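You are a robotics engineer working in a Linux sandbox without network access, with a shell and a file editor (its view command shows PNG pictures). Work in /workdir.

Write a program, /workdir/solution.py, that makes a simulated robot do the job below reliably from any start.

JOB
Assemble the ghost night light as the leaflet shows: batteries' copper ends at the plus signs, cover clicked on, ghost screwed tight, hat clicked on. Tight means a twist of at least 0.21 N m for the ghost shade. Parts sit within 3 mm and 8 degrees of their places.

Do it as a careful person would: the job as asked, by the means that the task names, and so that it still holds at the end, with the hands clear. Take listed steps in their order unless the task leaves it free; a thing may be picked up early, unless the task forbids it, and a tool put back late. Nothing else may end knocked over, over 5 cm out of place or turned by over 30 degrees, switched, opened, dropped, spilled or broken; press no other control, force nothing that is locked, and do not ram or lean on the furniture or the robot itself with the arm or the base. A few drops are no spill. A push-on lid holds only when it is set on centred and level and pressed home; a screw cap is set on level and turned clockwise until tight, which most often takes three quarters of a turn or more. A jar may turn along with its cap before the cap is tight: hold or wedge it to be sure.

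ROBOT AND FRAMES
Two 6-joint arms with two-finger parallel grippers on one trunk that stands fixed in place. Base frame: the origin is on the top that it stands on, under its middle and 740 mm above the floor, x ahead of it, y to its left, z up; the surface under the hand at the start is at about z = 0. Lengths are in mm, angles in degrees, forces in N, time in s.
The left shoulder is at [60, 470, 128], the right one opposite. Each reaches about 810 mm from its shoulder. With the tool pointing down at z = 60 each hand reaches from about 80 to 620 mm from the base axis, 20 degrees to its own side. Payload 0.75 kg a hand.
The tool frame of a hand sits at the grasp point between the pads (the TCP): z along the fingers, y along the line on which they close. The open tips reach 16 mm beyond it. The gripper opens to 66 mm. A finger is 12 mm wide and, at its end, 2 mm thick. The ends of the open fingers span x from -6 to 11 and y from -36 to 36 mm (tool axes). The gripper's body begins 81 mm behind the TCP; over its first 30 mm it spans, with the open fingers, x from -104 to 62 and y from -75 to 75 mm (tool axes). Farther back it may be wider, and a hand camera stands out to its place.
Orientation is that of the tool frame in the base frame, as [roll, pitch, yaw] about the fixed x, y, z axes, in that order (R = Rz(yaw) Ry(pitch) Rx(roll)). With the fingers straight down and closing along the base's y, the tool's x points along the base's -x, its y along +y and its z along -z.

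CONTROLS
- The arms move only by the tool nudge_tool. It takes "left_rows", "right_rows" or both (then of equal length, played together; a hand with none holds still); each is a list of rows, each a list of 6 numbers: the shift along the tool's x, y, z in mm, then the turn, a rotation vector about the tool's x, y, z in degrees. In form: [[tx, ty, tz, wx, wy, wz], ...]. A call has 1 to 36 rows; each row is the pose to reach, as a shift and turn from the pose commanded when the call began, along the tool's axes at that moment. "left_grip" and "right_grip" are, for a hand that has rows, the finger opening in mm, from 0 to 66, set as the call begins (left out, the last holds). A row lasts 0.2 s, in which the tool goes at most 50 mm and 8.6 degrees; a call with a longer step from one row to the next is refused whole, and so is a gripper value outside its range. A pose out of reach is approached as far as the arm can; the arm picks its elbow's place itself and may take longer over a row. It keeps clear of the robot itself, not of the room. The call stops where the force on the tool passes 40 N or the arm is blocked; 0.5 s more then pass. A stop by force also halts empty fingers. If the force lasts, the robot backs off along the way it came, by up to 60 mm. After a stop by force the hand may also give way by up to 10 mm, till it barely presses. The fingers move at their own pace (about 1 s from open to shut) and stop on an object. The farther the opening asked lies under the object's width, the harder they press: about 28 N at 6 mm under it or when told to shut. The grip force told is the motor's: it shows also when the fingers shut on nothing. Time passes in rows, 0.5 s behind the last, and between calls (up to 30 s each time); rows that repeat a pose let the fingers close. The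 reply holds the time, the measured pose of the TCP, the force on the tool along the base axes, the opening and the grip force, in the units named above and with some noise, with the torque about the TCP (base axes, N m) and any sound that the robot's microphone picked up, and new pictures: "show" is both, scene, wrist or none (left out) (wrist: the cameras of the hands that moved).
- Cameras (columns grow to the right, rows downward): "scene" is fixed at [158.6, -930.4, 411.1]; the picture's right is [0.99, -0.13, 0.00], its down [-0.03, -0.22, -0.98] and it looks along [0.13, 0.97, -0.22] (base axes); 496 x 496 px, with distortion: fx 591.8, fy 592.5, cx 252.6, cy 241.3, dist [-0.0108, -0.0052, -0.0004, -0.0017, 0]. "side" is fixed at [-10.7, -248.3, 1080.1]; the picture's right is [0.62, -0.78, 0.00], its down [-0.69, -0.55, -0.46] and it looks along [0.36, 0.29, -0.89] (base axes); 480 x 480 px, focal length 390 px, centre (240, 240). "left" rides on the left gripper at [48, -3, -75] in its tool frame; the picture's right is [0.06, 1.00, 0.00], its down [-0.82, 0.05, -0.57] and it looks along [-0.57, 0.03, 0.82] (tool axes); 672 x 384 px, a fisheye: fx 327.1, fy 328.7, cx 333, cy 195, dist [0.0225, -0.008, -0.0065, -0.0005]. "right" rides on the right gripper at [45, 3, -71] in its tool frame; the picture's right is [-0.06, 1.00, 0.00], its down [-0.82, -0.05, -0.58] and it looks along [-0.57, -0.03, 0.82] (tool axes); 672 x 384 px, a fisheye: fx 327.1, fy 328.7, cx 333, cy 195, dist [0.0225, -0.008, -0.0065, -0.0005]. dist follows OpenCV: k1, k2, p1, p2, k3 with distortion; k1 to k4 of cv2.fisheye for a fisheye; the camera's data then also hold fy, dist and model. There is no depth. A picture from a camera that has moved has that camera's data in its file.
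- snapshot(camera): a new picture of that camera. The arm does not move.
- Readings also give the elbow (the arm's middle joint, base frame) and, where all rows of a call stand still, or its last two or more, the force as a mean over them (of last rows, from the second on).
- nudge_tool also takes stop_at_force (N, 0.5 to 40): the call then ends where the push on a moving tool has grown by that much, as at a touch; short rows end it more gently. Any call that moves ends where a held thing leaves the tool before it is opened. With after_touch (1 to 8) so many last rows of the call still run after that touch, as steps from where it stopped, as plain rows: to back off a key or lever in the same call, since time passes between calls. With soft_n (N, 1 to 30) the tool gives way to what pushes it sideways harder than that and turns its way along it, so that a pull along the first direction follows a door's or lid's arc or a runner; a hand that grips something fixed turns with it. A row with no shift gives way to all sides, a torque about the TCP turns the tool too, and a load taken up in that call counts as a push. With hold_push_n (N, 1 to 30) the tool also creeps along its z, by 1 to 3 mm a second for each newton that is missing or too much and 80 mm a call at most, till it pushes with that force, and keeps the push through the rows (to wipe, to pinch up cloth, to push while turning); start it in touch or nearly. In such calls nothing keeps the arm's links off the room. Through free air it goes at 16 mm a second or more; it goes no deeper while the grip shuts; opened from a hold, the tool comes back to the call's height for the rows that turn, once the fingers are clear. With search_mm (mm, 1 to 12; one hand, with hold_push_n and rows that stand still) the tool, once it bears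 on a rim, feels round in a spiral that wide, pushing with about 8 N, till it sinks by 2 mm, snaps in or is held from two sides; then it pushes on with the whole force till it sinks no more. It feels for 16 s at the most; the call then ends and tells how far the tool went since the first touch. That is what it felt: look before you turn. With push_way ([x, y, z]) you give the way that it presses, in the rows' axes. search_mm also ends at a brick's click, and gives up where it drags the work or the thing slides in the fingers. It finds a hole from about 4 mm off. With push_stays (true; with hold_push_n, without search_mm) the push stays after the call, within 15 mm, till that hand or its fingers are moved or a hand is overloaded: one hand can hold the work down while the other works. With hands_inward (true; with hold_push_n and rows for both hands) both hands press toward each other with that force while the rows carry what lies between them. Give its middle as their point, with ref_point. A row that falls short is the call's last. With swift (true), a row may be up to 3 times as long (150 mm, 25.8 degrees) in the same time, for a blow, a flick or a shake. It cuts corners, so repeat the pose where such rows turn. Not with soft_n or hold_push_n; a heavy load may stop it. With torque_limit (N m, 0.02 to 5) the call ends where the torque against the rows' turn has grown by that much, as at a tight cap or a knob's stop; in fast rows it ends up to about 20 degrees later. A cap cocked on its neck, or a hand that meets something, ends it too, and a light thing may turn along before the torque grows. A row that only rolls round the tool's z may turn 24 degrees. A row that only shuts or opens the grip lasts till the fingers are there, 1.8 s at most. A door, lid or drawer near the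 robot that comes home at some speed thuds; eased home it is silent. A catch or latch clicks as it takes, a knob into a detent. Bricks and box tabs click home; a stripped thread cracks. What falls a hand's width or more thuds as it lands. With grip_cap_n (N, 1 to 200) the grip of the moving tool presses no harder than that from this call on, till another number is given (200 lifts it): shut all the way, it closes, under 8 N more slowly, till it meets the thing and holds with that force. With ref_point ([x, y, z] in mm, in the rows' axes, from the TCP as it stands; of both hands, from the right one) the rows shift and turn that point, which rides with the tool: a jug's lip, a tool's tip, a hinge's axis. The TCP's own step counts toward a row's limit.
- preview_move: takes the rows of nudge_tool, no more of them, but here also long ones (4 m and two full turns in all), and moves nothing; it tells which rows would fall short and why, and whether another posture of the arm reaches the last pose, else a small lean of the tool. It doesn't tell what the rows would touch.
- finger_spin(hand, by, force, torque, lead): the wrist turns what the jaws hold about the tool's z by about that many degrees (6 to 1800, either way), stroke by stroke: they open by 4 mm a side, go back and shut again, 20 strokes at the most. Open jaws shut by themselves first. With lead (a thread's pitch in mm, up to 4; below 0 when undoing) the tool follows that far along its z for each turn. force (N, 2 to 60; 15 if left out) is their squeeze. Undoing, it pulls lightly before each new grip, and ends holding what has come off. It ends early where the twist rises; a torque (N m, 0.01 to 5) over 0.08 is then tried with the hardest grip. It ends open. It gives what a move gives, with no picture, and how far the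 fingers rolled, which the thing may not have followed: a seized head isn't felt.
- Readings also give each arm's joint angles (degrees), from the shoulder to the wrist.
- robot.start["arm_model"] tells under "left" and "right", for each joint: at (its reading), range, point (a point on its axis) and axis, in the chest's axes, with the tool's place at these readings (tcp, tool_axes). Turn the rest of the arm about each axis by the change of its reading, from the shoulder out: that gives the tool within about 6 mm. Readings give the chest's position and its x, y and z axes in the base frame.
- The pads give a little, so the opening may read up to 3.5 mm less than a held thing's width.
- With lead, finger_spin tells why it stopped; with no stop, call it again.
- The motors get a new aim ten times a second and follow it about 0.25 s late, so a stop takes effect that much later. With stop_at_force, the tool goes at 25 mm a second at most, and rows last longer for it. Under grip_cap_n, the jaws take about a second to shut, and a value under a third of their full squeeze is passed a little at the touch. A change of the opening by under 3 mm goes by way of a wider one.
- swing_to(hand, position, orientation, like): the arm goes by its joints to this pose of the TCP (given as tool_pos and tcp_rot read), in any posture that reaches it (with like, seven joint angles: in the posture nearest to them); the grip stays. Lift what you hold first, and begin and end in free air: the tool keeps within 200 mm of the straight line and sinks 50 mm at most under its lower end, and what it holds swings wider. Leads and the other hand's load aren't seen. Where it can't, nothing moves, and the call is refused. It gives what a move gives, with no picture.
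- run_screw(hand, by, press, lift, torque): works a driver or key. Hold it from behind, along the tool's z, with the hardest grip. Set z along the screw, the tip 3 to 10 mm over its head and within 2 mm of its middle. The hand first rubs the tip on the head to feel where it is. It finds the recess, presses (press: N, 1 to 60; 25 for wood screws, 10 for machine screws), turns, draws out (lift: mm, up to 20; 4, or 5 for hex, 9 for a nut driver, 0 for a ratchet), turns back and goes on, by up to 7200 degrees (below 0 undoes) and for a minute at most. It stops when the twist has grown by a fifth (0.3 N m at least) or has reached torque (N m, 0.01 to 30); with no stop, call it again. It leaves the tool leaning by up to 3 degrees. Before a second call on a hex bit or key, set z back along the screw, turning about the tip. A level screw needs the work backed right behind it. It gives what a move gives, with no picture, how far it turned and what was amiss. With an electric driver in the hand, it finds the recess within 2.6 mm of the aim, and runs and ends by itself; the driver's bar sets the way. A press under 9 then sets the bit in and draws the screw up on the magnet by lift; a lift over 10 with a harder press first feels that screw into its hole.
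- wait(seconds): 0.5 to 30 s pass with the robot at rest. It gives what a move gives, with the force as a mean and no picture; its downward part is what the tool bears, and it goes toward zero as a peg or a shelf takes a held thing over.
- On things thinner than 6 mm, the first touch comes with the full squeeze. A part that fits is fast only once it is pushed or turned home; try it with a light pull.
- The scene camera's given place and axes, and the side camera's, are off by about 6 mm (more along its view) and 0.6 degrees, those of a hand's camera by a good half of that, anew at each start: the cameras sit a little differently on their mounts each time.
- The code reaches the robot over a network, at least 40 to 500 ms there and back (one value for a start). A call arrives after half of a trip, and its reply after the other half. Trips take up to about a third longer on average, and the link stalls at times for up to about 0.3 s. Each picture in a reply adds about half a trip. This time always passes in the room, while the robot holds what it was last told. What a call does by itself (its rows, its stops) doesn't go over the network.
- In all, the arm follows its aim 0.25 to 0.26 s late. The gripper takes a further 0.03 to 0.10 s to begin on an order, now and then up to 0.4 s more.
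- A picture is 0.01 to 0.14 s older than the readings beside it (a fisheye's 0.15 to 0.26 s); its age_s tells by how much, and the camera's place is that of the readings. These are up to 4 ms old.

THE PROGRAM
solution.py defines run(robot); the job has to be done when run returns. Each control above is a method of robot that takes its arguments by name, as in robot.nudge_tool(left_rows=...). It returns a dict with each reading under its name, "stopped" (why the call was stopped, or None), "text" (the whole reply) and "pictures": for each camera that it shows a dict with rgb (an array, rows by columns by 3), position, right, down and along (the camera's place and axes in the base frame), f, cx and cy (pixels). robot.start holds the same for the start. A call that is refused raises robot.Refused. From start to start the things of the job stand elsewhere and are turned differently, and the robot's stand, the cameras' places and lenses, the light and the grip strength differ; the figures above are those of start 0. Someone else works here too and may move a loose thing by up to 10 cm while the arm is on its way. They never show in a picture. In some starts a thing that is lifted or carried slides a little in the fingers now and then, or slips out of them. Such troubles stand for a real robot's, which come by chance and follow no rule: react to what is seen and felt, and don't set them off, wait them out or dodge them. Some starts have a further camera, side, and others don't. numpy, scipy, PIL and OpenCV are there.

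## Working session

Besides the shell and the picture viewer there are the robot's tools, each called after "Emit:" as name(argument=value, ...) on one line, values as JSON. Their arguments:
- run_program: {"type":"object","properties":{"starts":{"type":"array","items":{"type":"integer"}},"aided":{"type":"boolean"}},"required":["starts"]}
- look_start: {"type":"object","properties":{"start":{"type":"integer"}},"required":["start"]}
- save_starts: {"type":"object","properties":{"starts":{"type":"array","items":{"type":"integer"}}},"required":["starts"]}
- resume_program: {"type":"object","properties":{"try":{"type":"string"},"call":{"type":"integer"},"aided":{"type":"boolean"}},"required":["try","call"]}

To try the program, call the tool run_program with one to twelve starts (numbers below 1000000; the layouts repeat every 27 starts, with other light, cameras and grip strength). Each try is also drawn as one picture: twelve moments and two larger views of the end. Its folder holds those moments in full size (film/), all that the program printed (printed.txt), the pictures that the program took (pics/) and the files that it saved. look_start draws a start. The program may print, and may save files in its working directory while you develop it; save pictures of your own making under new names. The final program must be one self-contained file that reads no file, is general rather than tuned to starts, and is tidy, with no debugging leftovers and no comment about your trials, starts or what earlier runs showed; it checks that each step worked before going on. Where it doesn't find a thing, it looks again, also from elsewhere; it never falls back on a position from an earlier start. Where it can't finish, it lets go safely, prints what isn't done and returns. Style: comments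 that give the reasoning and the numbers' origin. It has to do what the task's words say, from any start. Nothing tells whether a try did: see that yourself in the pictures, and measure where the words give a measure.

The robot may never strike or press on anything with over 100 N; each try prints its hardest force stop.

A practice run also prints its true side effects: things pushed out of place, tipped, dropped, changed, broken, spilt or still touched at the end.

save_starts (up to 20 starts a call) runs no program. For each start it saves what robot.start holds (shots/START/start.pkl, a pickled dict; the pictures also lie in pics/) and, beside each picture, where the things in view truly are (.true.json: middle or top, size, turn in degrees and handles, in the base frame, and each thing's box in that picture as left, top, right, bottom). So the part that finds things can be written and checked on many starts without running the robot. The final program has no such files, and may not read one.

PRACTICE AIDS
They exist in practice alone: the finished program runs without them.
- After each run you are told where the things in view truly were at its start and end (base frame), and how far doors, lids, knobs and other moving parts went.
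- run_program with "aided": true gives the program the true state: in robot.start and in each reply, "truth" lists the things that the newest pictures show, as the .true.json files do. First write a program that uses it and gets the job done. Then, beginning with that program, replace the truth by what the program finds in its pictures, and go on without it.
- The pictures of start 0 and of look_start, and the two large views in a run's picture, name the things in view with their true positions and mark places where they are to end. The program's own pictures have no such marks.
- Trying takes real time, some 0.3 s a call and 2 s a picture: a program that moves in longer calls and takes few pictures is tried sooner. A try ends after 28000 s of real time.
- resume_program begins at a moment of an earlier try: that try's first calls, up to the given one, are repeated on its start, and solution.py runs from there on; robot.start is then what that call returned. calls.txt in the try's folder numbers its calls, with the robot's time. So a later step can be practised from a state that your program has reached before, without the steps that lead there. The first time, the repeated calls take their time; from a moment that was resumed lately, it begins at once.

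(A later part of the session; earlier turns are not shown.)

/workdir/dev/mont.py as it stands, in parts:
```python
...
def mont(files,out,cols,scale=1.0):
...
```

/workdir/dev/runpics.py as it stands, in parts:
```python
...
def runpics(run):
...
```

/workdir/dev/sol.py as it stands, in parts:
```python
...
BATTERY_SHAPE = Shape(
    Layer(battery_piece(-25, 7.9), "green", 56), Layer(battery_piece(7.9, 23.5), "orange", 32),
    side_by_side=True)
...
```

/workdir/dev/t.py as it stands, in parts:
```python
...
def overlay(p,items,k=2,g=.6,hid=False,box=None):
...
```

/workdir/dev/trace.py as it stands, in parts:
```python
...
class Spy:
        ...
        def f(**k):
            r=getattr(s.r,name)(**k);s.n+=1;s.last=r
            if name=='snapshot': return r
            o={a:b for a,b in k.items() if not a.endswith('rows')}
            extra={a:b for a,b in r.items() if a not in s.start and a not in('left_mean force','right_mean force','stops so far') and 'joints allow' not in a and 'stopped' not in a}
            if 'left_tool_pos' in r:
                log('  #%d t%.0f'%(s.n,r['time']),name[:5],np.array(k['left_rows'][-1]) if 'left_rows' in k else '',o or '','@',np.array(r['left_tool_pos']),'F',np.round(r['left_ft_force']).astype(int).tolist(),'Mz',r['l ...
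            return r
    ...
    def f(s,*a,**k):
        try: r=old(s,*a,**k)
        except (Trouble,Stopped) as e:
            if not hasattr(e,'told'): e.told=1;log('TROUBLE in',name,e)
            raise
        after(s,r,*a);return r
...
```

```bash
cd /workdir && cat src/65_bench.py src/68_grasp.py
```

```text
# ----------------------------------------------------------------- the bench

class Trouble(Exception):
    """A step didn't work out, and may be tried again."""


# The tallest thing is the ghost on the base (131 mm); the fingertips, a held part's foot and the
# arm's sag of up to 15 mm all clear what lies under them with the TCP at this height.
CARRY_HEIGHT = 190.0
# Place, heading and lean. Between them these views show all that the left arm reaches
# in front of the robot at least twice, and stay short of the leaflets at the back.
LOOKOUTS = [((400, 360, 250), -90, -22), ((390, 150, 230), -90, -12), ((210, 130, 240), -90, -15),
            ((220, 330, 250), -90, -25), ((300, 230, 250), 0, -20), ((320, 230, 230), -180, -10)]
MORE_LOOKOUTS = [((340, 90, 210), -40, -5), ((260, 60, 210), -110, -5), ((240, 200, 210), -170, -5),
                 ((260, 380, 210), -170, -10), ((300, 360, 220), 70, -10), ((370, 330, 210), 15, -5),
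                 ((370, 190, 210), -10, -5)]
# Close views of the base from all sides, as offsets from it: they bring out the wrist's errors.
BASE_VIEWS = [((10, 10, 150), -160, -10), ((0, 0, 155), -90, -20), ((0, 0, 170), 0, -20), ((-25, -25, 150), 40, 0)]


def apart(pose, other):
    return norm(pose[:3, 3] - other[:3, 3])


class Bench:
    """What is known of the things on the table, and the looking that it takes."""

    def __init__(self, hand):
        self.hand = hand
        self.shape = BASE.shape
        self.play = np.eye(4)
        self.loose = []
        self.fitted = []
        self.plus_ends = None

    @property
    def base(self):
        """The base as last seen: it has about 1 mm of play in its frame."""
        return self.hand.calibration.base @ self.play

    def cross_to(self, goal, hang=None, **options):
        """Up, across and down. A part that hangs `hang` mm under the TCP is carried no higher than
        what stands along the way calls for, so that it doesn't fall far if it slips."""
        start, height = self.hand.pose, CARRY_HEIGHT
        if hang is not None:
            way = np.linspace(start[:2, 3], goal[:2, 3], 20)
            tops = [top for outline, top in self.obstacles() if depth_inside(outline, way).max() > -80]
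            height = min(max(max(tops, default=0) + hang + 35, goal[2, 3] + 15), height)
        ends = [raised(pose, height - pose[2, 3]) for pose in (start, goal) if pose[2, 3] < height]
        self.hand.travel(*ends, goal, **options)

    def view(self, place, heading, lean, **options):
        try:
            self.cross_to(tool_pose(place, heading, lean))
        except Stopped:
            pass
        return self.hand.look(**options)

    def sight_base(self, picture):
        """Find the base in a picture and learn the arm's errors from it. True if it shows."""
        hand, calibration = self.hand, self.hand.calibration
        for kind, seat in self.fitted:
            if kind in (GHOST, HAT):
                picture.hide(kind.shape, inv(picture.pose) @ self.base @ seat)
        if len(calibration.sights) < 6:
            guesses = [pose for _, pose in search(picture, BASE)[:1]]
        else:
            guesses = [calibration.base]
        for guess in guesses:
            if calibration.sights:
                if apart(guess, calibration.base) > 70:
                    continue
                guess = guess @ turn(Z * 180 * (guess[:, 0] @ calibration.base[:, 0] < 0))
            start = picture.slide(self.shape, inv(picture.pose) @ guess, 16)[1]
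            fit = picture.fit(self.shape, start, (10, 10, 10, 3, 3, 3))
            if fit.match > 0.7 and fit.seen > 0.3:
                calibration.learn(picture.reading, hand.mount @ fit.pose, fit.weight)
                picture.pose = calibration.true(picture.reading) @ hand.mount
                body = picture.fit(Shape(*self.shape.layers[1:]), inv(picture.pose) @ calibration.base,
                                   (2, 2, 0.3, 0.05, 0.05, 1), fit.pose, (3, 2, 2))
                self.play = level(inv(calibration.base) @ picture.pose @ body.pose, 0)
                return True
        return False

    def survey(self):
        """Find the base, calibrate the arm on it, read its signs and note where the parts lie."""
        hand, calibration = self.hand, self.hand.calibration
        pictures = []
        for count, lookout in enumerate(LOOKOUTS + MORE_LOOKOUTS):
            if count < len(LOOKOUTS) or len(calibration.sights) < 3:
                pictures.append(self.view(*lookout, at_fingers=True))
                self.sight_base(pictures[-1])
        if len(calibration.sights) < 2:
            raise Trouble("the night light's base isn't to be seen")
        for offset, heading, lean in BASE_VIEWS:
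            hand.travel(tool_pose(self.base[:3, 3] + offset, heading, lean))
            pictures.append(hand.look())
            self.sight_base(pictures[-1])
        for picture in pictures:
            picture.pose = calibration.true(picture.reading) @ hand.mount
        self.plus_ends = [self.plus_end(x, pictures[-len(BASE_VIEWS):]) for x in (-BED_X, BED_X)]
        self.shape = base_shape(self.plus_ends)
        for kind, count in ((BATTERY, 2), (COVER, 1), (GHOST, 1), (HAT, 1)):
            self.loose += [(kind, pose) for pose in self.agreed(kind, pictures, count)]

    def plus_end(self, x, pictures):
        """The sign of y at a bed's plus sign, which is orange where the other end is not."""
        votes = 0.0
        for picture in pictures:
            pixels = picture.pixels_of(carry(self.base, [[(x + arm, end * SIGN_Y, BASE_TOP + 0.6) for arm in (-2.5, 0, 2.5)]
                                                         for end in (-1, 1)]))
            if picture.in_sight(pixels).all():
                votes += (picture.value_at(picture.log, pixels) @ CONTRASTS["orange"]).mean(1) @ (-1, 1)
        if abs(votes) < 0.15:
            raise Trouble("the plus signs can't be read")
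        return np.sign(votes)

    def agreed(self, kind, pictures, count=1):
        """Loose things that two pictures put at the same place. The drawings on the leaflet
        look like the parts, but don't lie on the table, so two views disagree about them."""
        once, twice = [], []
        taken = [self.base @ seat for other, seat in self.fitted if other is kind]
        for picture in pictures:
            found = [pose for _, pose in search(picture, kind)]
            for pose in found:
                if any(apart(pose, other) < 10 for other in once) and all(apart(pose, other) > 11 for other in twice + taken):
                    twice.append(pose)
            if len(twice) >= count:
                break
            once += found
        return twice[:count]

    def locate(self, kind, near=None):
        """Look for a part anew: first round where it went missing, then everywhere."""
        views = MORE_LOOKOUTS + LOOKOUTS
        if near is not None:
            def how_far(view):
                place, heading, lean = view
                return norm(carry(shift(place) @ turn(Z * heading), X * (110 + 4 * lean))[:2] - near[:2, 3])
            views = sorted(views, key=how_far)
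        for pose in self.agreed(kind, (self.view(*view) for view in views)):
            self.loose = [(other, place) for other, place in self.loose if other is not kind or apart(place, pose) > 12]
            return pose
        raise Trouble(f"no loose {kind.name} is to be seen")

    def claim(self, kind, near=None):
        """The pose of the next part to fetch; `near` is where the last try lost it."""
        for i, (other, _) in enumerate(self.loose):
            if other is kind and near is None:
                return self.loose.pop(i)[1]
        return self.locate(kind, near)

    def obstacles(self):
        """Each piece of what stands about, as its outline on the table and its height."""
        things = [(self.shape, self.base)] + [(kind.shape, pose) for kind, pose in self.loose]
        things += [(kind.shape, self.base @ seat) for kind, seat in self.fitted]
        pieces = [carry(pose, layer.points) for shape, pose in things for layer in shape.layers] + [MAST]
        return [(cv2.convexHull(np.float32(piece[:, :2]))[:, 0], piece[:, 2].max()) for piece in pieces]


# -------------------------------------------------------------------- grasps

# The camera mast stands on the robot's origin.
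MAST = ring(55, 1000, 12)
# Points on the underside of the gripper's body and of its camera, in the tool's axes.
BODY = np.array([(x, y, -81) for x in (-104, -75, -45, -20, 20, 62) for y in (-75, -50, -25, 0, 25, 50, 75)
                 if abs(x) + abs(y) < 131] + [(x, y, -62) for x in (35, 52, 70) for y in (-22, 0, 22)], float)


def grasp_at(kind, pose, heading):
    """The tool's pose for gripping a part; a battery is gripped across, whatever the heading."""
    if kind is BATTERY:
        heading += wrapped(bearing(pose[:, 0]) - heading, 180)
    # A single picture tells height to about 2 mm: less than that over the table means on it.
    height = pose[2, 3] if pose[2, 3] > kind.rest + 2 else kind.rest
    return within_reach(tool_pose((*pose[:2, 3], height + kind.grip_height), heading))


def grasp_cost(kind, grasp, opening, obstacles):
    if not reachable(grasp):
        return np.inf
    edges = np.linspace(BLADE[[0, 1, 2, 2]], BLADE[[5, 4, 3, 8]], 8).reshape(-1, 3)
    fingers = np.vstack([(np.vstack([edges, KNUCKLE]) + Y * opening / 2) * (1, side, 1) for side in (-1, 1)])
    cost = 0.0
    # The fingers are placed to about 2 mm; the body, farther from what is aimed by, less well.
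    for points, margin in ((carry(grasp, fingers), 7), (carry(grasp, BODY), 22)):
        room = min(np.maximum(-depth_inside(outline, points[:, :2]), points[:, 2] - top).min() for outline, top in obstacles)
        cost += 40 * max(1 - room / margin, 0) ** 2
        # The leaflets stand just behind the parts and lean back by 1 in 2: stick out little that way.
        cost += 0.5 * max((points @ (1, 0, -0.5)).max() - 430, 0)
    # Slanting jaws would tip an upright part; a battery only rolls between them.
    slant = abs(np.arcsin(grasp[2, 1])) / DEG
    return cost + slant * (0.3 if kind is BATTERY else 6) + 0.03 * abs(joints_for(grasp)[5]) - 0.2 * opening


def choose_grasp(kind, pose, obstacles):
    """The heading and the opening that leave most room round the hand."""
    outward = bearing(pose[:3, 3] - SHOULDER)
    headings = bearing(pose[:, 0]) + np.array([0, 180]) if kind is BATTERY else outward + np.arange(-160, 161, 10)
    cost, heading, opening = min((grasp_cost(kind, grasp_at(kind, pose, heading), opening, obstacles), heading, opening)
                                 for heading in headings for opening in kind.openings)
    if cost == np.inf:
        raise Trouble(f"the {kind.name} lies out of reach")
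    return heading, opening


def centred(kind, held):
    """A part's pose in the hand once the jaws have squared it and pushed it to their middle."""
    axis = held[:3, 0 if kind is BATTERY else 2]
    return moved(held, np.r_[0, -held[1, 3], 0, np.cross(axis, unit(axis * (1, 0, 1))) / DEG])
```

```bash
cd /workdir && cat src/70_job.py; cat dev/trace.py dev/y2.py dev/build.sh dev/lg.sh
```

```text
# ------------------------------------------------------------------- the job

# The last joint turns 175 degrees either way.
STROKE_END = 165.0
# The job asks for 0.21 N m. The cover is twisted out of its snap from about 0.35.
TIGHT = 0.235


class Job:
    """The steps of the leaflet. `kind` is the part being worked on, `held` its pose in the hand."""

    def __init__(self, robot):
        self.hand = Hand(robot)
        self.bench = Bench(self.hand)
        self.kind = self.held = self.taken_from = self.last_seen = None

    # Picking up and carrying

    def watch(self, reach, spread=None):
        """See the part again where it should lie: someone may have moved it."""
        pose = spot(self.hand.look(), self.kind.shape, self.last_seen, reach, spread or self.kind.spread)
        if pose is None:
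            raise Trouble(f"the {self.kind.name} isn't where it was")
        self.last_seen = pose
        return pose

    def measure_battery(self, heading):
        """A battery may lie on the wooden rest, or with one end on it: look from both its sides."""
        sightings = []
        above = tool_pose(self.last_seen[:3, 3] + Z * 135, heading, -8)
        for side in (-1, 1):
            move = self.hand.travel if sightings else self.bench.cross_to
            move(above @ shift(0, 25 * side, 0) @ turn(X * 14 * side))
            pose = self.watch(30)
            sightings.append(((self.hand.pose @ self.hand.mount)[:3, 3], pose))
        self.last_seen = triangulated_battery(sightings)

    def fetch(self):
        hand, kind = self.hand, self.kind
        self.last_seen = self.bench.claim(kind, self.last_seen)
        heading, opening = choose_grasp(kind, self.last_seen, self.bench.obstacles())
        move, spread = self.bench.cross_to, kind.spread
        if kind is BATTERY:
            self.measure_battery(heading)
            move, spread = hand.travel, (8, 8, 0.03, 0.01, 0.05, 10)
        # From this far back the fingertips are 10 mm over the part's top.
        clear = kind.top - kind.grip_height + TIP + 10
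        move(grasp_at(kind, self.last_seen, heading) @ shift(0, 0, -clear - 35), grip=opening)
        # The joints' lag stays the same only while they keep moving one way, so each move goes down.
        # They creep on by the last 1.5 mm.
        for back, reach in ((clear, 30), (8, 20), (1.5, 12)):
            goal = within_reach(grasp_at(kind, self.watch(reach, spread), heading) @ shift(0, 0, -back))
            hand.approach(goal)
            hand.align(goal @ shift(0, 0, goal[2, 3] - hand.pose[2, 3]), 0.8 if back < 5 else 2.0)
        pose = self.watch(8, spread)
        self.taken_from = hand.pose
        held = centred(kind, inv(hand.pose) @ pose)
        if abs(hand.grip(0) - kind.width) > 3.5:
            hand.grip(opening)
            raise Trouble(f"the fingers missed the {kind.name}")
        self.held = held
        # Going up, the arm trails its aim by as much as 20 mm.
        hand.nudge((0, 0, 45, 0, 0, 0), pace=12)

    def holding(self):
        if self.held is not None and self.hand.opening < self.kind.width - 8:
            self.last_seen, self.held = self.hand.pose, None
        return self.held is not None

    def put_back(self):
        self.bench.cross_to(raised(self.taken_from, 20), hang=self.kind.grip_height + 7)
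        self.hand.approach(raised(self.taken_from, 2), pace=4)
        self.let_go(self.kind.openings[-1])

    def let_go(self, opening, rise=70):
        self.last_seen, self.held = self.hand.pose, None
        self.hand.grip(opening)
        self.hand.nudge((0, 0, rise, 0, 0, 0), pace=10)

    # Putting in place. A seat is a part's pose in the base's axes.

    def inspect(self):
        """See how the part sits in the fingers, where it may slide or swing, and the base past it."""
        hand, kind = self.hand, self.kind
        picture = hand.look()
        unmoved = (1.5, 0.3, 0.03, 0.01, 0.05, 1) if kind is BATTERY else (1.5, 0.3, 1, 0.5, 4, 3)
        for reach, spread in ((8, unmoved), (40, (6, 0.5, 6, 1, 12, 10))):
            pose = spot(picture, kind.shape, hand.pose @ self.held, reach, spread, within=self.held)
            if pose is not None:
                self.held = inv(hand.pose) @ pose
                picture.hide(kind.shape, inv(hand.mount) @ self.held)
                self.bench.sight_base(picture)
                return
        self.put_back()
        raise Trouble(f"the {kind.name} doesn't sit right in the fingers")

    def tool_for(self, seat):
        return self.bench.base @ seat @ inv(self.held)

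    def easiest(self, seats):
        """Of seats that come to the same, the one that suits the wrist best."""
        seats = [seat for seat in seats if reachable(self.tool_for(seat))]
        if not seats:
            self.put_back()
            raise Trouble(f"the {self.kind.name} can't be brought to its place as it is held")
        return min(seats, key=lambda seat: norm(joints_for(self.tool_for(seat))[[3, 5]] * (3, 1)))

    def hover(self, seat, heights):
        """Bring the part down over its seat, looking again at each height."""
        self.bench.cross_to(raised(self.tool_for(seat), heights[0]), hang=self.kind.grip_height + 7)
        for height in heights[1:]:
            self.inspect()
            self.hand.approach(raised(self.tool_for(seat), height))

    def height_over(self, seat):
        return (self.hand.pose @ self.held)[2, 3] - seat[2, 3]

    def lower(self, seat, till=-12.0):
        """Go down in small steps till the part snaps in, is `till` mm over its seat or bears some 15 N,
        twice what the snaps take. The joints give 1 mm for 1.5 N, and 4 mm more go into their friction."""
        hand = self.hand
        hand.sounds = ""
        free_lag = hand.lag
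        while "snap" not in hand.sounds and self.height_over(seat) > till and hand.lag - free_lag < 14 and hand.push < 26:
            # On the last 5 mm the seat's own edges guide the part.
            steering = hand.steering(self.tool_for(seat), self.held[:3, 3]) * 0.8 * (self.height_over(seat) > 5)
            hand.nudge(steering + (0, 0, -2, 0, 0, 0))
        # Taking the push off keeps the hand from plunging when the fingers open.
        hand.nudge((0, 0, max(hand.lag - free_lag, 0), 0, 0, 0))
        return "snap" in hand.sounds

    def check(self, seat):
        """See that the part is in its seat, and count it as fitted."""
        hand, bench, kind = self.hand, self.bench, self.kind
        for view in [None] + BASE_VIEWS:
            picture = bench.view((*bench.base[:2, 3], CARRY_HEIGHT + 30), *view[1:]) if view else hand.look()
            pose = spot(picture, kind.shape, bench.base @ seat, 10, (3, 3, 0.1, 0.1, 0.1, kind.spread[5]))
            if pose is not None and apart(pose, bench.base @ seat) < 3:
                bench.fitted.append((kind, seat))
                return
        raise Trouble(f"the {kind.name} doesn't sit in its place")

    # The steps

    def insert_battery(self, attempt):
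        bed = len(self.bench.fitted)
        seat = shift((-BED_X, BED_X)[bed], 0, BATTERY_SEAT) @ turn(Z * 90 * self.bench.plus_ends[bed])
        # A battery's roll is of no account: take the one that leaves the jaws level.
        across = Y * np.sign(self.held[1, 1])
        self.held = moved(self.held, np.r_[0, 0, 0, np.cross(self.held[:3, 1], across) / DEG])
        self.hover(self.easiest([seat]), (55, 32, 20))
        if not self.lower(seat):
            self.put_back()
            raise Trouble("the battery didn't snap in")
        self.let_go(22)
        self.check(seat)

    def close_cover(self, attempt):
        """The cover looks square, but the plug under it is oblong: each try is a quarter turn on."""
        seat = self.easiest([raised(turn(Z * (yaw + 90 * attempt)), COVER_SEAT) for yaw in (0, 180)])
        self.hover(seat, (50, 28, 15))
        if not self.lower(seat):
            raise Trouble("the cover didn't snap on")
        self.let_go(55, 90)
        self.check(seat)
        self.bench.shape = CLOSED_SHAPE
        self.bench.sight_base(self.hand.look())

    def set_ghost(self, attempt):
        seat = self.easiest([raised(turn(Z * yaw), GHOST_LOOSE) for yaw in range(0, 360, 15)])
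        self.hover(seat, (55, 32, 19))
        self.lower(seat, till=1.0)
        if self.height_over(seat) > 3.5:
            raise Trouble("the ghost didn't go over the neck")
        self.let_go(WIDE_OPEN)
        self.screw(seat)

    @property
    def wrist(self):
        """The last joint's angle: it falls as the hand turns clockwise."""
        return joints_for(self.hand.reading)[5]

    def twist(self, angle, pace, torque):
        """Turn the ghost on, following its thread. True if the twist rose by `torque`."""
        hand = self.hand
        aim, wrist = hand.aim, joints_for(hand.aim)[5]
        try:
            hand.roll(min(angle, wrist + STROKE_END), pace, THREAD_PITCH, torque_limit=torque)
        except Stopped:
            pass
        stopped = "torque" in (hand.reply["stopped"] or "")
        # A stop drops the aim, and the torque counts from a call's start: so take up the aim again,
        # a little short of where the wrist is, which leaves it slack.
        angle = wrist - self.wrist - 0.5
        hand.send([aim @ shift(0, 0, THREAD_PITCH * angle / 360) @ turn(Z * angle)] * 2)
        return stopped

    def screw(self, seat):
        """Take the ghost again, upright and on the thread's axis, and turn it stroke by stroke."""
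        hand, base = self.hand, self.bench.base
        self.last_seen = base @ seat
        heading = bearing(base[:3, 3] - SHOULDER) + STROKE_END - 3

        def grasp():
            return tool_pose(self.last_seen[:3, 3] + Z * GHOST.grip_height, heading)

        hand.travel(raised(grasp(), 85), raised(grasp(), 58))
        for back in (25, 2):
            self.watch(15)
            hand.approach(raised(grasp(), back))
        # The twist only rises over the thread's last 30 degrees; the height is seen to 1 mm.
        free_run = (min(self.watch(8)[2, 3], GHOST_LOOSE) - GHOST_SEAT - 0.8) / THREAD_PITCH * 360
        stops, turned = 0, 0.0
        for _ in range(6):
            hand.align(grasp(), 0.4)
            if abs(hand.grip(0) - GHOST.width) > 4:
                raise Trouble("the fingers missed the ghost")
            hand.sounds = ""
            # A push of a few newtons starts the thread, and keeps the base down and the cover in.
            hand.nudge((0, 0, -6, 0, 0, 0))
            while stops < 2 and self.wrist > 12 - STROKE_END:
                before = self.wrist
                if turned < free_run - 15:
                    if self.twist(min(free_run - turned, 216), 6, 0.15):
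                        free_run = 0
                else:
                    # Slow, as the stop comes 0.15 s late. A tight thread stops it twice running.
                    stops = stops + 1 if self.twist(45, 1.25, TIGHT) else 0
                turned += before - self.wrist
            if stops >= 2:
                self.let_go(WIDE_OPEN, 90)
                return self.check(raised(level(inv(base) @ base @ seat, 0) @ turn(Z * -turned), GHOST_SEAT))
            hand.nudge((0, 0, 6, 0, 0, 0))
            hand.grip(WIDE_OPEN)
            hand.roll(joints_for(hand.aim)[5] - STROKE_END, 20)
        raise Trouble("the ghost doesn't come tight")

    def put_hat(self, attempt):
        seat = self.easiest([raised(turn(Z * yaw), GHOST_SEAT + HAT_ON_GHOST) for yaw in range(0, 360, 15)])
        self.hover(seat, (50, 30, 18))
        if not self.lower(seat):
            raise Trouble("the hat didn't snap on")
        self.let_go(46, 80)
        self.check(seat)

    def install(self, kind, step):
        self.kind, self.last_seen = kind, None
        attempt = 0
        for _ in range(6):
            try:
                if not self.holding():
                    self.fetch()
                attempt += 1
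                return step(attempt - 1)
            except (Trouble, Stopped) as trouble:
                why = trouble
        raise Trouble(why)

    def assemble(self):
        self.bench.survey()
        self.install(BATTERY, self.insert_battery)
        self.install(BATTERY, self.insert_battery)
        self.install(COVER, self.close_cover)
        self.install(GHOST, self.set_ghost)
        self.install(HAT, self.put_hat)



# ---- dev tracing
import pickle as _pk
np.set_printoptions(precision=1,suppress=True,linewidth=200)
_LOG=open('log.txt','w');_PICS=[]
def log(*a): print(*[('['+' '.join('%.1f'%v for v in x)+']' if isinstance(x,np.ndarray) and x.ndim==1 else '%.2f'%x if isinstance(x,float) else x) for x in a],file=_LOG,flush=True)
class Spy:
    def __init__(s,robot): s.r=robot;s.start=robot.start;s.Refused=robot.Refused;s.n=0;s.last=robot.start
    def __getattr__(s,name):
        def f(**k):
            r=getattr(s.r,name)(**k);s.n+=1;s.last=r
            if name=='snapshot': return r
            o={a:b for a,b in k.items() if not a.endswith('rows')}
            extra={a:b for a,b in r.items() if a not in s.start and a not in('left_mean force','right_mean force','stops so far') and 'joints allow' not in a and 'stopped' not in a}
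            if 'left_tool_pos' in r:
                log('  #%d t%.0f'%(s.n,r['time']),name[:5],np.array(k['left_rows'][-1]) if 'left_rows' in k else '',o or '','@',np.array(r['left_tool_pos']),'F',np.round(r['left_ft_force']).astype(int).tolist(),'Mz',r['left_moment'][2],'g',r['left_grip_width'],r['stopped'] or '',extra or '')
            return r
        return f
_look=Hand.look
def _l(s,*a,**k):
    p=_look(s,*a,**k);p.index=len(_PICS);_PICS.append(dict(call=s.robot.n,reading=p.reading,pose=p.pose,mount=s.mount,opening=s.opening,fits=[]));return p
Hand.look=_l
_fit=Picture.fit
def _name(shape): return next((n for n,v in globals().items() if v is shape),'FINGERS' if isinstance(shape,FingerEdges) else 'base')
def _f(s,shape,expected,spread,*a,**k):
    F=_fit(s,shape,expected,spread,*a,**k);s.lastfit=F
    if hasattr(s,'index'):_PICS[s.index]['fits'].append((_name(shape),expected,F.pose,F.match,F.seen))
    return F
Picture.fit=_f
_spot=spot
def spot(p,shape,guess,*a,**k):
    r=_spot(p,shape,guess,*a,**k);F=p.lastfit;log('spot',p.index,_name(shape)[:-6],gap(p.pose@F.pose,guess),'z',float((p.pose@F.pose)[2,3]),'m',float(F.match),'s',float(F.seen),'FAIL' if r is None else '');return r
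NAMES={'base':'night light base','battery':'green battery','cover':'bulb cover','ghost':'ghost shade','hat':'witch hat'}
def tr(robot,*names): return [(t['centre'],t['yaw'],t['tilt']) for t in robot.last.get('truth',[]) if t['name'] in [NAMES[n] for n in names]]
def wrap(cls,name,after):
    old=getattr(cls,name)
    def f(s,*a,**k):
        try: r=old(s,*a,**k)
        except (Trouble,Stopped) as e:
            if not hasattr(e,'told'): e.told=1;log('TROUBLE in',name,e)
            raise
        after(s,r,*a);return r
    setattr(cls,name,f)
wrap(Bench,'sight_base',lambda s,r,p:log('base',p.index,r,to_step(s.play),*([float(p.lastfit.match),float(p.lastfit.seen)] if hasattr(p,'lastfit') else [])))
wrap(Bench,'survey',lambda s,r:log('SURVEY',to_step(s.base),s.plus_ends,[(k.name,p[:3,3].round().tolist()) for k,p in s.loose]))
wrap(Bench,'locate',lambda s,r,*a:log('LOCATE',a[0].name,to_step(r)))
wrap(Job,'fetch',lambda s,r:log('FETCHED',s.kind.name,to_step(turn(Y*180)@s.held),tr(s.hand.robot,s.kind.name)))
wrap(Job,'inspect',lambda s,r:log('held',to_step(turn(Y*180)@s.held)))
wrap(Job,'lower',lambda s,r,seat,*a:log('LOWER',s.kind.name,r,gap(s.hand.pose@s.held,s.bench.base@seat),tr(s.hand.robot,s.kind.name,'base')))
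wrap(Job,'check',lambda s,r,*a:log('CHECKED',s.kind.name,tr(s.hand.robot,s.kind.name)))
for _n in ('insert_battery','close_cover','set_ghost','put_hat'): wrap(Job,_n,lambda s,r,*a:None)
def dump(): _pk.dump(_PICS,open('pics.pkl','wb'))
wrap(Job,'twist',lambda s,r,*a:log('twist',r,a,s.hand.sounds.split(),tr(s.hand.robot,'ghost','cover')))
_tri=triangulated_battery
def triangulated_battery(S):
    global BATTERY_RADIUS
    BATTERY_RADIUS=-99;r=_tri(S);BATTERY_RADIUS=7.2;log('TRI',float(r[2,3]),float(np.arcsin(r[2,0])/DEG));return _tri(S)
def run(robot):
    robot=Spy(robot)
    try: park_right_arm(robot);Job(robot).assemble()
    except Trouble as e: print('GAVE UP',e)
    finally: dump()
#!/bin/sh
cd /workdir; cat src/[0-8]*.py > dev/sol.py; cat dev/sol.py "$@" > solution.py
#!/bin/sh
# lg.sh RUNPREFIX PATTERN
for r in runs/$1*; do echo "== $r"; grep -E "$2" $r/log.txt | sed 's/\.0,/,/g; s/\.0\]/]/g; s/), (/ /g; s/, /,/g; s/np.float64//g' | cut -c1-${3:-170}; done
```

View /workdir/start0/pics/000_side.png

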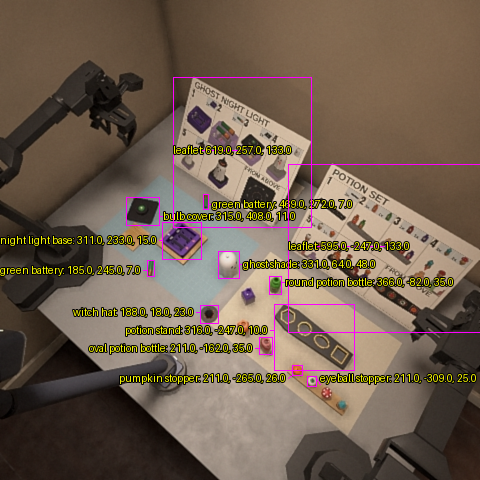

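```bash
cd /workdir && ls runs | tail -20; cat dev/lp.py dev/runpics.py dev/t.py dev/srch.py dev/tri.py; dev/lg.sh 020 'spot|TRI|TROUBLE|LOWER' 150 | head -120
```

```text
014_start11
014_start14
014_start2
014_start20
014_start23
014_start4
014_start6
014_start7
014_start8
015_start7
016_start7
017_start7
018_start7
019_start0
019_start1
019_start2
020_start2
020_start23
020_start26
020_start6
import sys,glob,cv2
from mont import mont
from cam import gam
run=sys.argv[1];sel=sys.argv[2];cols=int(sys.argv[3]) if len(sys.argv)>3 else 3;sc=float(sys.argv[4]) if len(sys.argv)>4 else .75;g=float(sys.argv[5]) if len(sys.argv)>5 else .55
fs=sorted(f for f in glob.glob('runs/'+run+'/pics/*.png') if '/000_' not in f);fs.sort(key=lambda f:int(f.split('/')[-1].split('_')[0]))
I=list(range(len(fs)));I=sum([eval('I[%s]'%s) if ':' in s else [I[int(s)]] for s in sel.split(',')],[])
ims=[]
for i in I:
    im=gam(cv2.imread(fs[i]),g);cv2.putText(im,'%d %s'%(i,fs[i].split('/')[-1][:-4]),(5,20),0,.6,(0,255,255),2);ims.append(im)
mont(ims,'pics/m.png',cols,sc)
from t import *
def runpics(run):
    P=pickle.load(open('runs/'+run+'/pics.pkl','rb'))
    fs=[f for f in glob.glob('runs/'+run+'/pics/*_left.png') if '/000_' not in f];fs.sort(key=lambda f:int(f.split('/')[-1].split('_')[0]));fs=fs[-len(P):]
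    class L:
        def __len__(s): return len(P)
        def __getitem__(s,i):
            d=P[i];p=loadpic(fs[i]);p.pose=d.get('final',d['pose']);p.mount=d['mount'];p.d=d;p.reading=d['reading']
            for sh in finger_shapes(d['opening']): p.hide(sh,inv(d['mount']))
            return p
    return L()
import json,glob,pickle,sys,time
from sol import *
import sol
from mont import mont
from cam import gam,crop
np.set_printoptions(precision=2,suppress=True,linewidth=170)
def rd(r,side='left'):
    T=shift(r[side+'_tool_pos']);T[:3,:3]=Rotation.from_euler('xyz',r[side+'_tcp_rot'],degrees=True).as_matrix();return T
def loadpic(f):
    d=json.load(open(f[:-4]+'.json'));bgr=cv2.imread(f);d['rgb']=bgr[...,::-1];p=Picture(d);p.bgr=bgr;p.file=f;p.data=d
    p.given=shift(d['position']);p.given[:3,:3]=Rotation.from_matrix(np.array([d['right'],d['down'],d['along']]).T).as_matrix();return p
def overlay(p,items,k=2,g=.6,hid=False,box=None):
    im=gam(p.bgr,g)
    if hid: im[p.hidden]=im[p.hidden]*[1,.7,.7]
    im=cv2.resize(im,None,fx=k,fy=k,interpolation=cv2.INTER_CUBIC)
    for sh,T in items:
        _,px,n,c=p._trace(sh,T);v=p.in_sight(px);d,ok=p._edges(px,n,c,2)
        for u,a,b in zip(px,v,ok&(abs(d)<1.2)):
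            cv2.circle(im,tuple(int(z) for z in np.round(((u+.5)*k-.5)*8)),10,((0,255,0) if b else (0,0,255)) if a else (255,128,0),-1,cv2.LINE_AA,3)
    if box: im=im[int(box[1]*k):int(box[3]*k),int(box[0]*k):int(box[2]*k)]
    return im
def mountfit(p,M0,w):
    F=FingerEdges(w);sc,T=p.slide(F,inv(M0),40)
    return p.fit(F,inv(M0),[4,4,4,.2,.2,.2],T,(20,14,10,6,4,2,2))
from runpics import *
from multiprocessing import Pool
NAMES={'base':'night light base','battery':'green battery','cover':'bulb cover','ghost':'ghost shade','hat':'witch hat'}
def truths(s):
    T={}
    for f in glob.glob(f'shots/{s%27}/**/*.true.json',recursive=True):
        d=json.load(open(f)); d=d['things'] if isinstance(d,dict) and 'things' in d else d
        for t in d: T[(t['name'],tuple(t.get('centre',())))]=t
    return list(T.values())
def work(a):
    run,i=a;s=int(run.split('start')[1]);p=runpics(run)[i];out=[]
    for k in (BASE,BATTERY,COVER,GHOST,HAT):
        t0=time.process_time();F=search(p,k);dt=time.process_time()-t0
        TT=[t for t in truths(s) if t['name']==NAMES[k.name]]
        for f in F:
            d=min([(norm(f[1][:2,3]-t['centre'][:2]),j) for j,t in enumerate(TT)] or [(-1,0)])
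            out.append((run,i,k.name,f[0],f[2],f[3],f[4],d[0],d[1],f[1],dt,norm(f[1][:3,3]-p.pose[:3,3])))
    return out
if __name__=='__main__':
    cv2.setNumThreads(1)
    jobs=[(r[5:],i) for r in sorted(glob.glob('runs/014_*')) for i in range(len(runpics(r[5:])))]
    R=sum(Pool().map(work,jobs),[]);pickle.dump(R,open('/tmp/srch.pkl','wb'))
from srch import *
def triangulated(sightings):
    ends=[]
    for end in (-25*X,25*X):
        rays=unit(np.array([carry(p,end)-e for e,p in sightings]));A=np.eye(3)-rays[:,:,None]*rays[:,None]
        ends.append(np.linalg.solve(A.sum(0),sum(a@e for a,(e,_) in zip(A,sightings))))
    d=ends[1]-ends[0]
    return np.array([(ends[0][2]+ends[1][2])/2,np.arcsin(d[2]/norm(d))/DEG,norm(d)])
class H: pass
def replay(run,idx):
    P=runpics(run);P=[P[i] for i in idx];h=H();h.calibration=Calibration();h.mount=P[-1].mount;B=Bench(h)
    for p in P: p.pose=h.calibration.true(p.reading)@h.mount;B.sight_base(p)
    for p in P: p.pose=h.calibration.true(p.reading)@h.mount
    return P,B
def work(a):
    run,idx=a;P,B=replay(run,idx);S=[(p.pose[:3,3],f[1]) for p in P for f in search(p,BATTERY)];o=run
    for t in truths(int(run.split('start')[1])):
        if 'batt' in t['name']:
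            s=[x for x in S if norm(x[1][:2,3]-t['centre'][:2])<35]
            if len(s)>1:o+=' | true %d %d n%d all %s two %s'%(t['centre'][2],t['tilt'],len(s),triangulated(s).round(1),triangulated(s[:2]).round(1))
    return o
if __name__=='__main__':
    cv2.setNumThreads(1)
    for o in Pool().map(work,[('014_start%d'%s,range(1,7)) for s in (2,4,6,8,11,14,20)]+[(r,range(10)) for r in ('015_start7','019_start0','019_start1','019_start2')]):print(o)
== runs/020_start2
spot 10 BATTERY [-1.8 0.5 -1.6 0.1 0.2 -0.4] z 3.15 m 0.99 s 1.00 
spot 11 BATTERY [0.3 1.7 0.2 0.2 0.6 0.1] z 3.35 m 0.99 s 1.00 
TRI 7.45 0.55
spot 12 BATTERY [0.2 -0.3 -0.0 -0.0 -0.0 0.5] z 7.20 m 0.82 s 1.00 
spot 13 BATTERY [-0.5 0.8 -0.0 -0.0 -0.0 -0.9] z 7.20 m 0.92 s 1.00 
spot 14 BATTERY [0.1 -0.5 -0.0 -0.0 -0.0 0.1] z 7.19 m 0.97 s 1.00 
spot 15 BATTERY [0.1 -0.4 -0.0 -0.0 -0.0 0.5] z 7.19 m 0.75 s 1.00 
spot 16 BATTERY [0.0 -0.5 -0.0 -0.0 -0.0 0.4] z 67.64 m 0.74 s 0.66 
spot 17 BATTERY [-0.1 0.1 -0.0 -0.0 -0.0 0.5] z 56.56 m 0.74 s 0.66 
LOWER battery True [0.8 -0.6 0.2 -0.4 -0.1 -0] [([288,287,13],-70,11 [346,183,17],-91,1 [361,183,15],-90,0)]
spot 18 BATTERY [-0.4 1.7 -0.0 -0.0 0.0 -0.2] z 16.48 m 0.79 s 1.00 
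spot 19 BATTERY [0.9 -2.3 1.1 1.8 0.7 1.1] z 7.45 m 0.99 s 1.00 
spot 20 BATTERY [-2.6 -0.0 0.4 0.6 0.2 -0.5] z 7.82 m 0.99 s 1.00 
TRI 13.55 0.86
spot 21 BATTERY [0.0 0.1 -0.0 0.0 0.0 0.1] z 13.54 m 0.97 s 1.00 
spot 22 BATTERY [0.5 -0.3 0.0 0.0 -0.0 -0.4] z 13.55 m 0.99 s 1.00 
spot 23 BATTERY [-0.4 0.4 -0.0 0.0 0.0 0.2] z 13.53 m 0.97 s 1.00 
spot 24 BATTERY [-0.2 -0.2 -0.0 -0.0 -0.0 -0] z 13.53 m 0.94 s 1.00 
spot 25 BATTERY [-0.1 -0.1 0.0 -0.0 -0.0 0] z 72.22 m 0.79 s 0.69 
spot 26 BATTERY [-0.0 -0.4 -0.0 -0.0 -0.0 0.2] z 50.43 m 0.79 s 0.69 
LOWER battery True [1.2 -0.5 -0.4 -0.5 0.4 -0] [([376,182,16],-90,10 [346,182,17],-91,19 [361,182,15],-90,0)]
spot 27 BATTERY [-0.4 -1.0 -0.0 -0.0 0.0 1.3] z 16.48 m 0.73 s 1.00 
spot 28 COVER [-0.8 0.7 2.1 -0.2 0.4 -0.2] z -0.10 m 0.99 s 0.88 
spot 29 COVER [0.0 0.3 -0.2 -0.1 -0.1 0.1] z -0.31 m 0.95 s 0.81 
spot 30 COVER [0.1 -0.0 -0.3 0.1 -0.1 -0] z -0.60 m 0.95 s 0.79 
spot 31 COVER [-0.0 0.1 0.0 0.1 -0.0 0.1] z -0.60 m 0.96 s 0.78 
TROUBLE in close_cover stopped in row 12 (left hand): the held thing left the tool; the commanded pose is now the measured one
TROUBLE in locate no loose cover is to be seen
TROUBLE in locate no loose cover is to be seen
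TROUBLE in locate no loose cover is to be seen
TROUBLE in locate no loose cover is to be seen
TROUBLE in locate no loose cover is to be seen
== runs/020_start23
spot 10 BATTERY [0.6 1.5 -2.0 0.0 -0.0 -0.9] z 3.19 m 0.87 s 1.00 
spot 11 BATTERY [2.5 -1.6 -0.8 0.6 -0.4 0.1] z 2.36 m 0.95 s 1.00 
TRI 10.05 0.70
spot 12 BATTERY [-0.1 -0.2 0.0 -0.0 -0.0 -1.3] z 10.05 m 0.77 s 1.00 
spot 13 BATTERY [0.2 -0.3 0.0 0.0 0.0 0.6] z 10.05 m 0.60 s 1.00 
spot 14 BATTERY [-0.3 0.2 -0.0 0.0 -0.0 -0.2] z 10.05 m 0.60 s 1.00 
spot 15 BATTERY [-0.5 0.0 -0.0 0.0 0.0 2.5] z 10.05 m 0.54 s 1.00 FAIL
TROUBLE in fetch the battery isn't where it was
spot 18 BATTERY [1.9 -0.7 -0.2 -0.0 0.4 0.4] z 6.49 m 0.92 s 1.00 
spot 19 BATTERY [0.6 -2.4 -0.2 0.0 -0.5 -0.7] z 6.27 m 0.95 s 1.00 
TRI 12.39 -1.51
spot 20 BATTERY [0.5 -0.4 0.0 -0.0 0.0 0.4] z 12.40 m 0.55 s 1.00 FAIL
TROUBLE in fetch the battery isn't where it was
spot 23 BATTERY [-0.9 1.7 -1.8 -1.2 1.0 -3.3] z 3.24 m 0.89 s 1.00 
spot 24 BATTERY [2.3 -1.5 -0.8 -2.0 1.1 1.4] z 2.47 m 0.95 s 1.00 
TRI 9.62 0.20
spot 25 BATTERY [-0.4 -0.2 -0.0 -0.0 -0.0 -0.8] z 9.62 m 0.68 s 1.00 
spot 26 BATTERY [0.3 -0.1 -0.0 0.0 -0.0 0.1] z 9.62 m 0.70 s 1.00 
spot 27 BATTERY [-0.2 -0.2 -0.0 0.0 -0.0 0] z 9.61 m 0.61 s 1.00 
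spot 28 BATTERY [-0.6 0.2 -0.0 0.0 0.0 1.5] z 9.61 m 0.57 s 1.00 FAIL
TROUBLE in fetch the battery isn't where it was
spot 31 BATTERY [-0.1 1.3 -2.2 0.6 -0.4 1.6] z 3.77 m 0.96 s 1.00 
spot 32 BATTERY [1.9 -1.6 -0.6 -0.5 0.3 -0.4] z 3.15 m 0.97 s 1.00 
TRI 9.54 -1.41
spot 33 BATTERY [-0.2 -0.3 -0.0 0.0 0.0 -1.5] z 9.53 m 0.78 s 1.00 
spot 34 BATTERY [0.3 0.3 0.0 -0.0 -0.0 0.3] z 9.54 m 0.73 s 1.00 
spot 35 BATTERY [-0.7 -0.0 -0.0 -0.0 -0.0 1.8] z 9.53 m 0.58 s 1.00 FAIL
TROUBLE in fetch the battery isn't where it was
spot 38 BATTERY [-0.2 1.3 -2.0 0.5 -0.3 1.4] z 3.90 m 0.95 s 1.00 
spot 39 BATTERY [2.4 -1.7 -0.9 0.6 -0.3 -0.4] z 2.98 m 0.96 s 1.00 
TRI 10.70 -1.50
spot 40 BATTERY [-0.4 -0.3 -0.0 -0.0 -0.0 1.1] z 10.69 m 0.59 s 1.00 
spot 41 BATTERY [0.5 -0.1 0.0 0.0 0.0 -2.1] z 10.69 m 0.60 s 1.00 
spot 42 BATTERY [-0.1 -0.0 -0.0 0.0 0.0 -0.2] z 10.69 m 0.60 s 1.00 
spot 43 BATTERY [-0.3 -0.2 -0.0 -0.0 -0.0 0.2] z 10.68 m 0.52 s 1.00 FAIL
TROUBLE in fetch the battery isn't where it was
spot 46 BATTERY [1.7 -1.0 0.2 -0.1 1.2 0.6] z 6.88 m 0.96 s 1.00 
spot 47 BATTERY [0.6 -2.3 -0.7 0.2 -1.7 -0] z 6.19 m 0.95 s 1.00 
TRI 12.31 0.44
spot 48 BATTERY [-0.1 -0.1 -0.0 0.0 0.0 0.7] z 12.31 m 0.73 s 1.00 
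spot 49 BATTERY [0.1 0.1 -0.0 -0.0 0.0 -0.3] z 12.31 m 0.68 s 1.00 
spot 50 BATTERY [-0.0 -0.1 -0.0 0.0 0.0 0.1] z 12.30 m 0.70 s 1.00 
spot 51 BATTERY [-0.3 -0.1 0.0 0.0 0.0 0.5] z 12.31 m 0.68 s 1.00 
spot 52 BATTERY [0.0 0.5 0.0 -0.0 0.0 -0.2] z 73.41 m 0.71 s 0.64 
spot 53 BATTERY [0.1 0.1 0.0 -0.0 -0.0 0.3] z 50.57 m 0.73 s 0.64 
LOWER battery True [0.1 -0.6 0.8 0.5 -0.1 0.2] [([277,193,7],-119,0 [346,183,18],-90,13 [361,183,15],-90,0)]
spot 54 BATTERY [-0.8 1.9 0.0 0.0 0.0 1.6] z 16.51 m 0.82 s 0.97 
spot 59 BATTERY [0.3 3.4 -1.0 -0.3 0.4 -2.7] z 3.93 m 0.87 s 1.00 
spot 60 BATTERY [2.1 -1.5 -0.8 -1.9 1.0 1.9] z 3.14 m 0.95 s 1.00 
TRI 9.88 1.41
spot 61 BATTERY [-0.6 -0.6 0.0 -0.0 -0.0 -1] z 9.90 m 0.69 s 1.00 
spot 62 BATTERY [-0.1 -0.6 0.0 0.0 0.0 0.5] z 9.91 m 0.66 s 1.00 
spot 63 BATTERY [-0.5 0.4 -0.0 0.0 0.0 1.3] z 9.90 m 0.58 s 1.00 FAIL
TROUBLE in fetch the battery isn't where it was
spot 66 BATTERY [-0.5 1.3 -2.2 0.6 -0.3 0.7] z 3.77 m 0.86 s 1.00 
spot 67 BATTERY [2.3 -1.6 -0.6 -0.5 0.3 0.8] z 3.13 m 0.96 s 1.00 
TRI 10.53 2.21
spot 68 BATTERY [-0.3 -1.0 0.0 -0.0 -0.0 -0.9] z 10.57 m 0.66 s 1.00 
spot 69 BATTERY [-0.3 -0.3 0.0 0.0 0.0 0.7] z 10.58 m 0.57 s 1.00 FAIL
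TROUBLE in fetch the battery isn't where it was
spot 72 BATTERY [-0.3 1.4 -2.2 0.2 -0.1 1.7] z 3.69 m 0.95 s 1.00 
spot 73 BATTERY [2.0 -1.8 -0.5 -0.0 0.0 -0.5] z 3.14 m 0.97 s 1.00 
TRI 10.02 -1.15
spot 74 BATTERY [-0.1 -0.2 -0.0 -0.0 -0.0 0.7] z 10.02 m 0.62 s 1.00 
spot 75 BATTERY [-0.3 -0.1 -0.0 -0.0 -0.0 0.1] z 10.01 m 0.64 s 1.00 
spot 76 BATTERY [0.5 -0.4 -0.0 0.0 0.0 -2.2] z 10.00 m 0.65 s 1.00 
spot 77 BATTERY [-0.2 -0.2 -0.0 0.0 -0.0 0.1] z 10.00 m 0.61 s 1.00 
spot 78 BATTERY [0.7 -0.8 0.0 -0.0 -0.0 -0.5] z 72.24 m 0.60 s 0.61 
spot 79 BATTERY [-0.1 0.0 -0.0 0.0 -0.0 -0.3] z 50.94 m 0.64 s 0.61 
LOWER battery False [0.4 -1.0 7.8 0.1 0.2 -0] [([374,184,21],-89,14 [345,184,19],-89,4 [360,184,16],-90,1)]
TROUBLE in insert_battery the battery didn't snap in
spot 83 BATTERY [0.7 -2.4 -2.3 0.8 -0.5 0.1] z 2.86 m 0.99 s 1.00 
spot 84 BATTERY [-2.2 2.0 -1.2 -0.1 0.1 -0] z 1.68 m 0.99 s 1.00 
TRI 9.73 -0.29
spot 85 BATTERY [-0.1 0.5 -0.0 0.0 0.0 -0.4] z 9.73 m 0.63 s 1.00 
spot 86 BATTERY [0.1 0.5 -0.0 0.0 -0.0 -0.1] z 9.72 m 0.65 s 1.00 
spot 87 BATTERY [0.3 -0.3 -0.0 0.0 -0.0 -0.2] z 9.72 m 0.55 s 1.00 FAIL
TROUBLE in fetch the battery isn't where it was
spot 90 BATTERY [0.2 -2.9 -2.5 0.3 -0.2 1.2] z 3.33 m 0.96 s 1.00 
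spot 91 BATTERY [-2.3 1.7 -1.7 -0.6 0.4 1] z 1.65 m 0.97 s 1.00 
TRI 9.77 -1.45
spot 92 BATTERY [0.4 0.7 0.0 0.0 0.0 -1] z 9.79 m 0.69 s 1.00 
spot 93 BATTERY [-0.4 0.2 -0.0 -0.0 -0.0 1.1] z 9.78 m 0.59 s 1.00 
spot 94 BATTERY [0.2 -0.0 -0.0 0.0 0.0 -1] z 9.78 m 0.48 s 1.00 FAIL
TROUBLE in fetch the battery isn't where it was
spot 97 BATTERY [0.3 -2.7 -2.3 -0.2 0.1 1.4] z 3.59 m 1.00 s 1.00 
```

```bash
cd /workdir && cat > /tmp/a.py <<'E'
from runpics import *
ims=[]
for run,i in (('020_start2',15),('020_start23',15),('020_start23',51),('020_start23',79),('020_start2',24),('020_start2',26)):
    p=runpics(run)[i];f=[f for f in p.d['fits'] if f[0]=='BATTERY_SHAPE'][-1]
    ims.append(overlay(p,[(BATTERY_SHAPE,f[2])],k=2,box=(200,40,470,330)))
mont(ims,'pics/m.png',3,1)
E
./py /tmp/a.py
```

```text
(no output)
```

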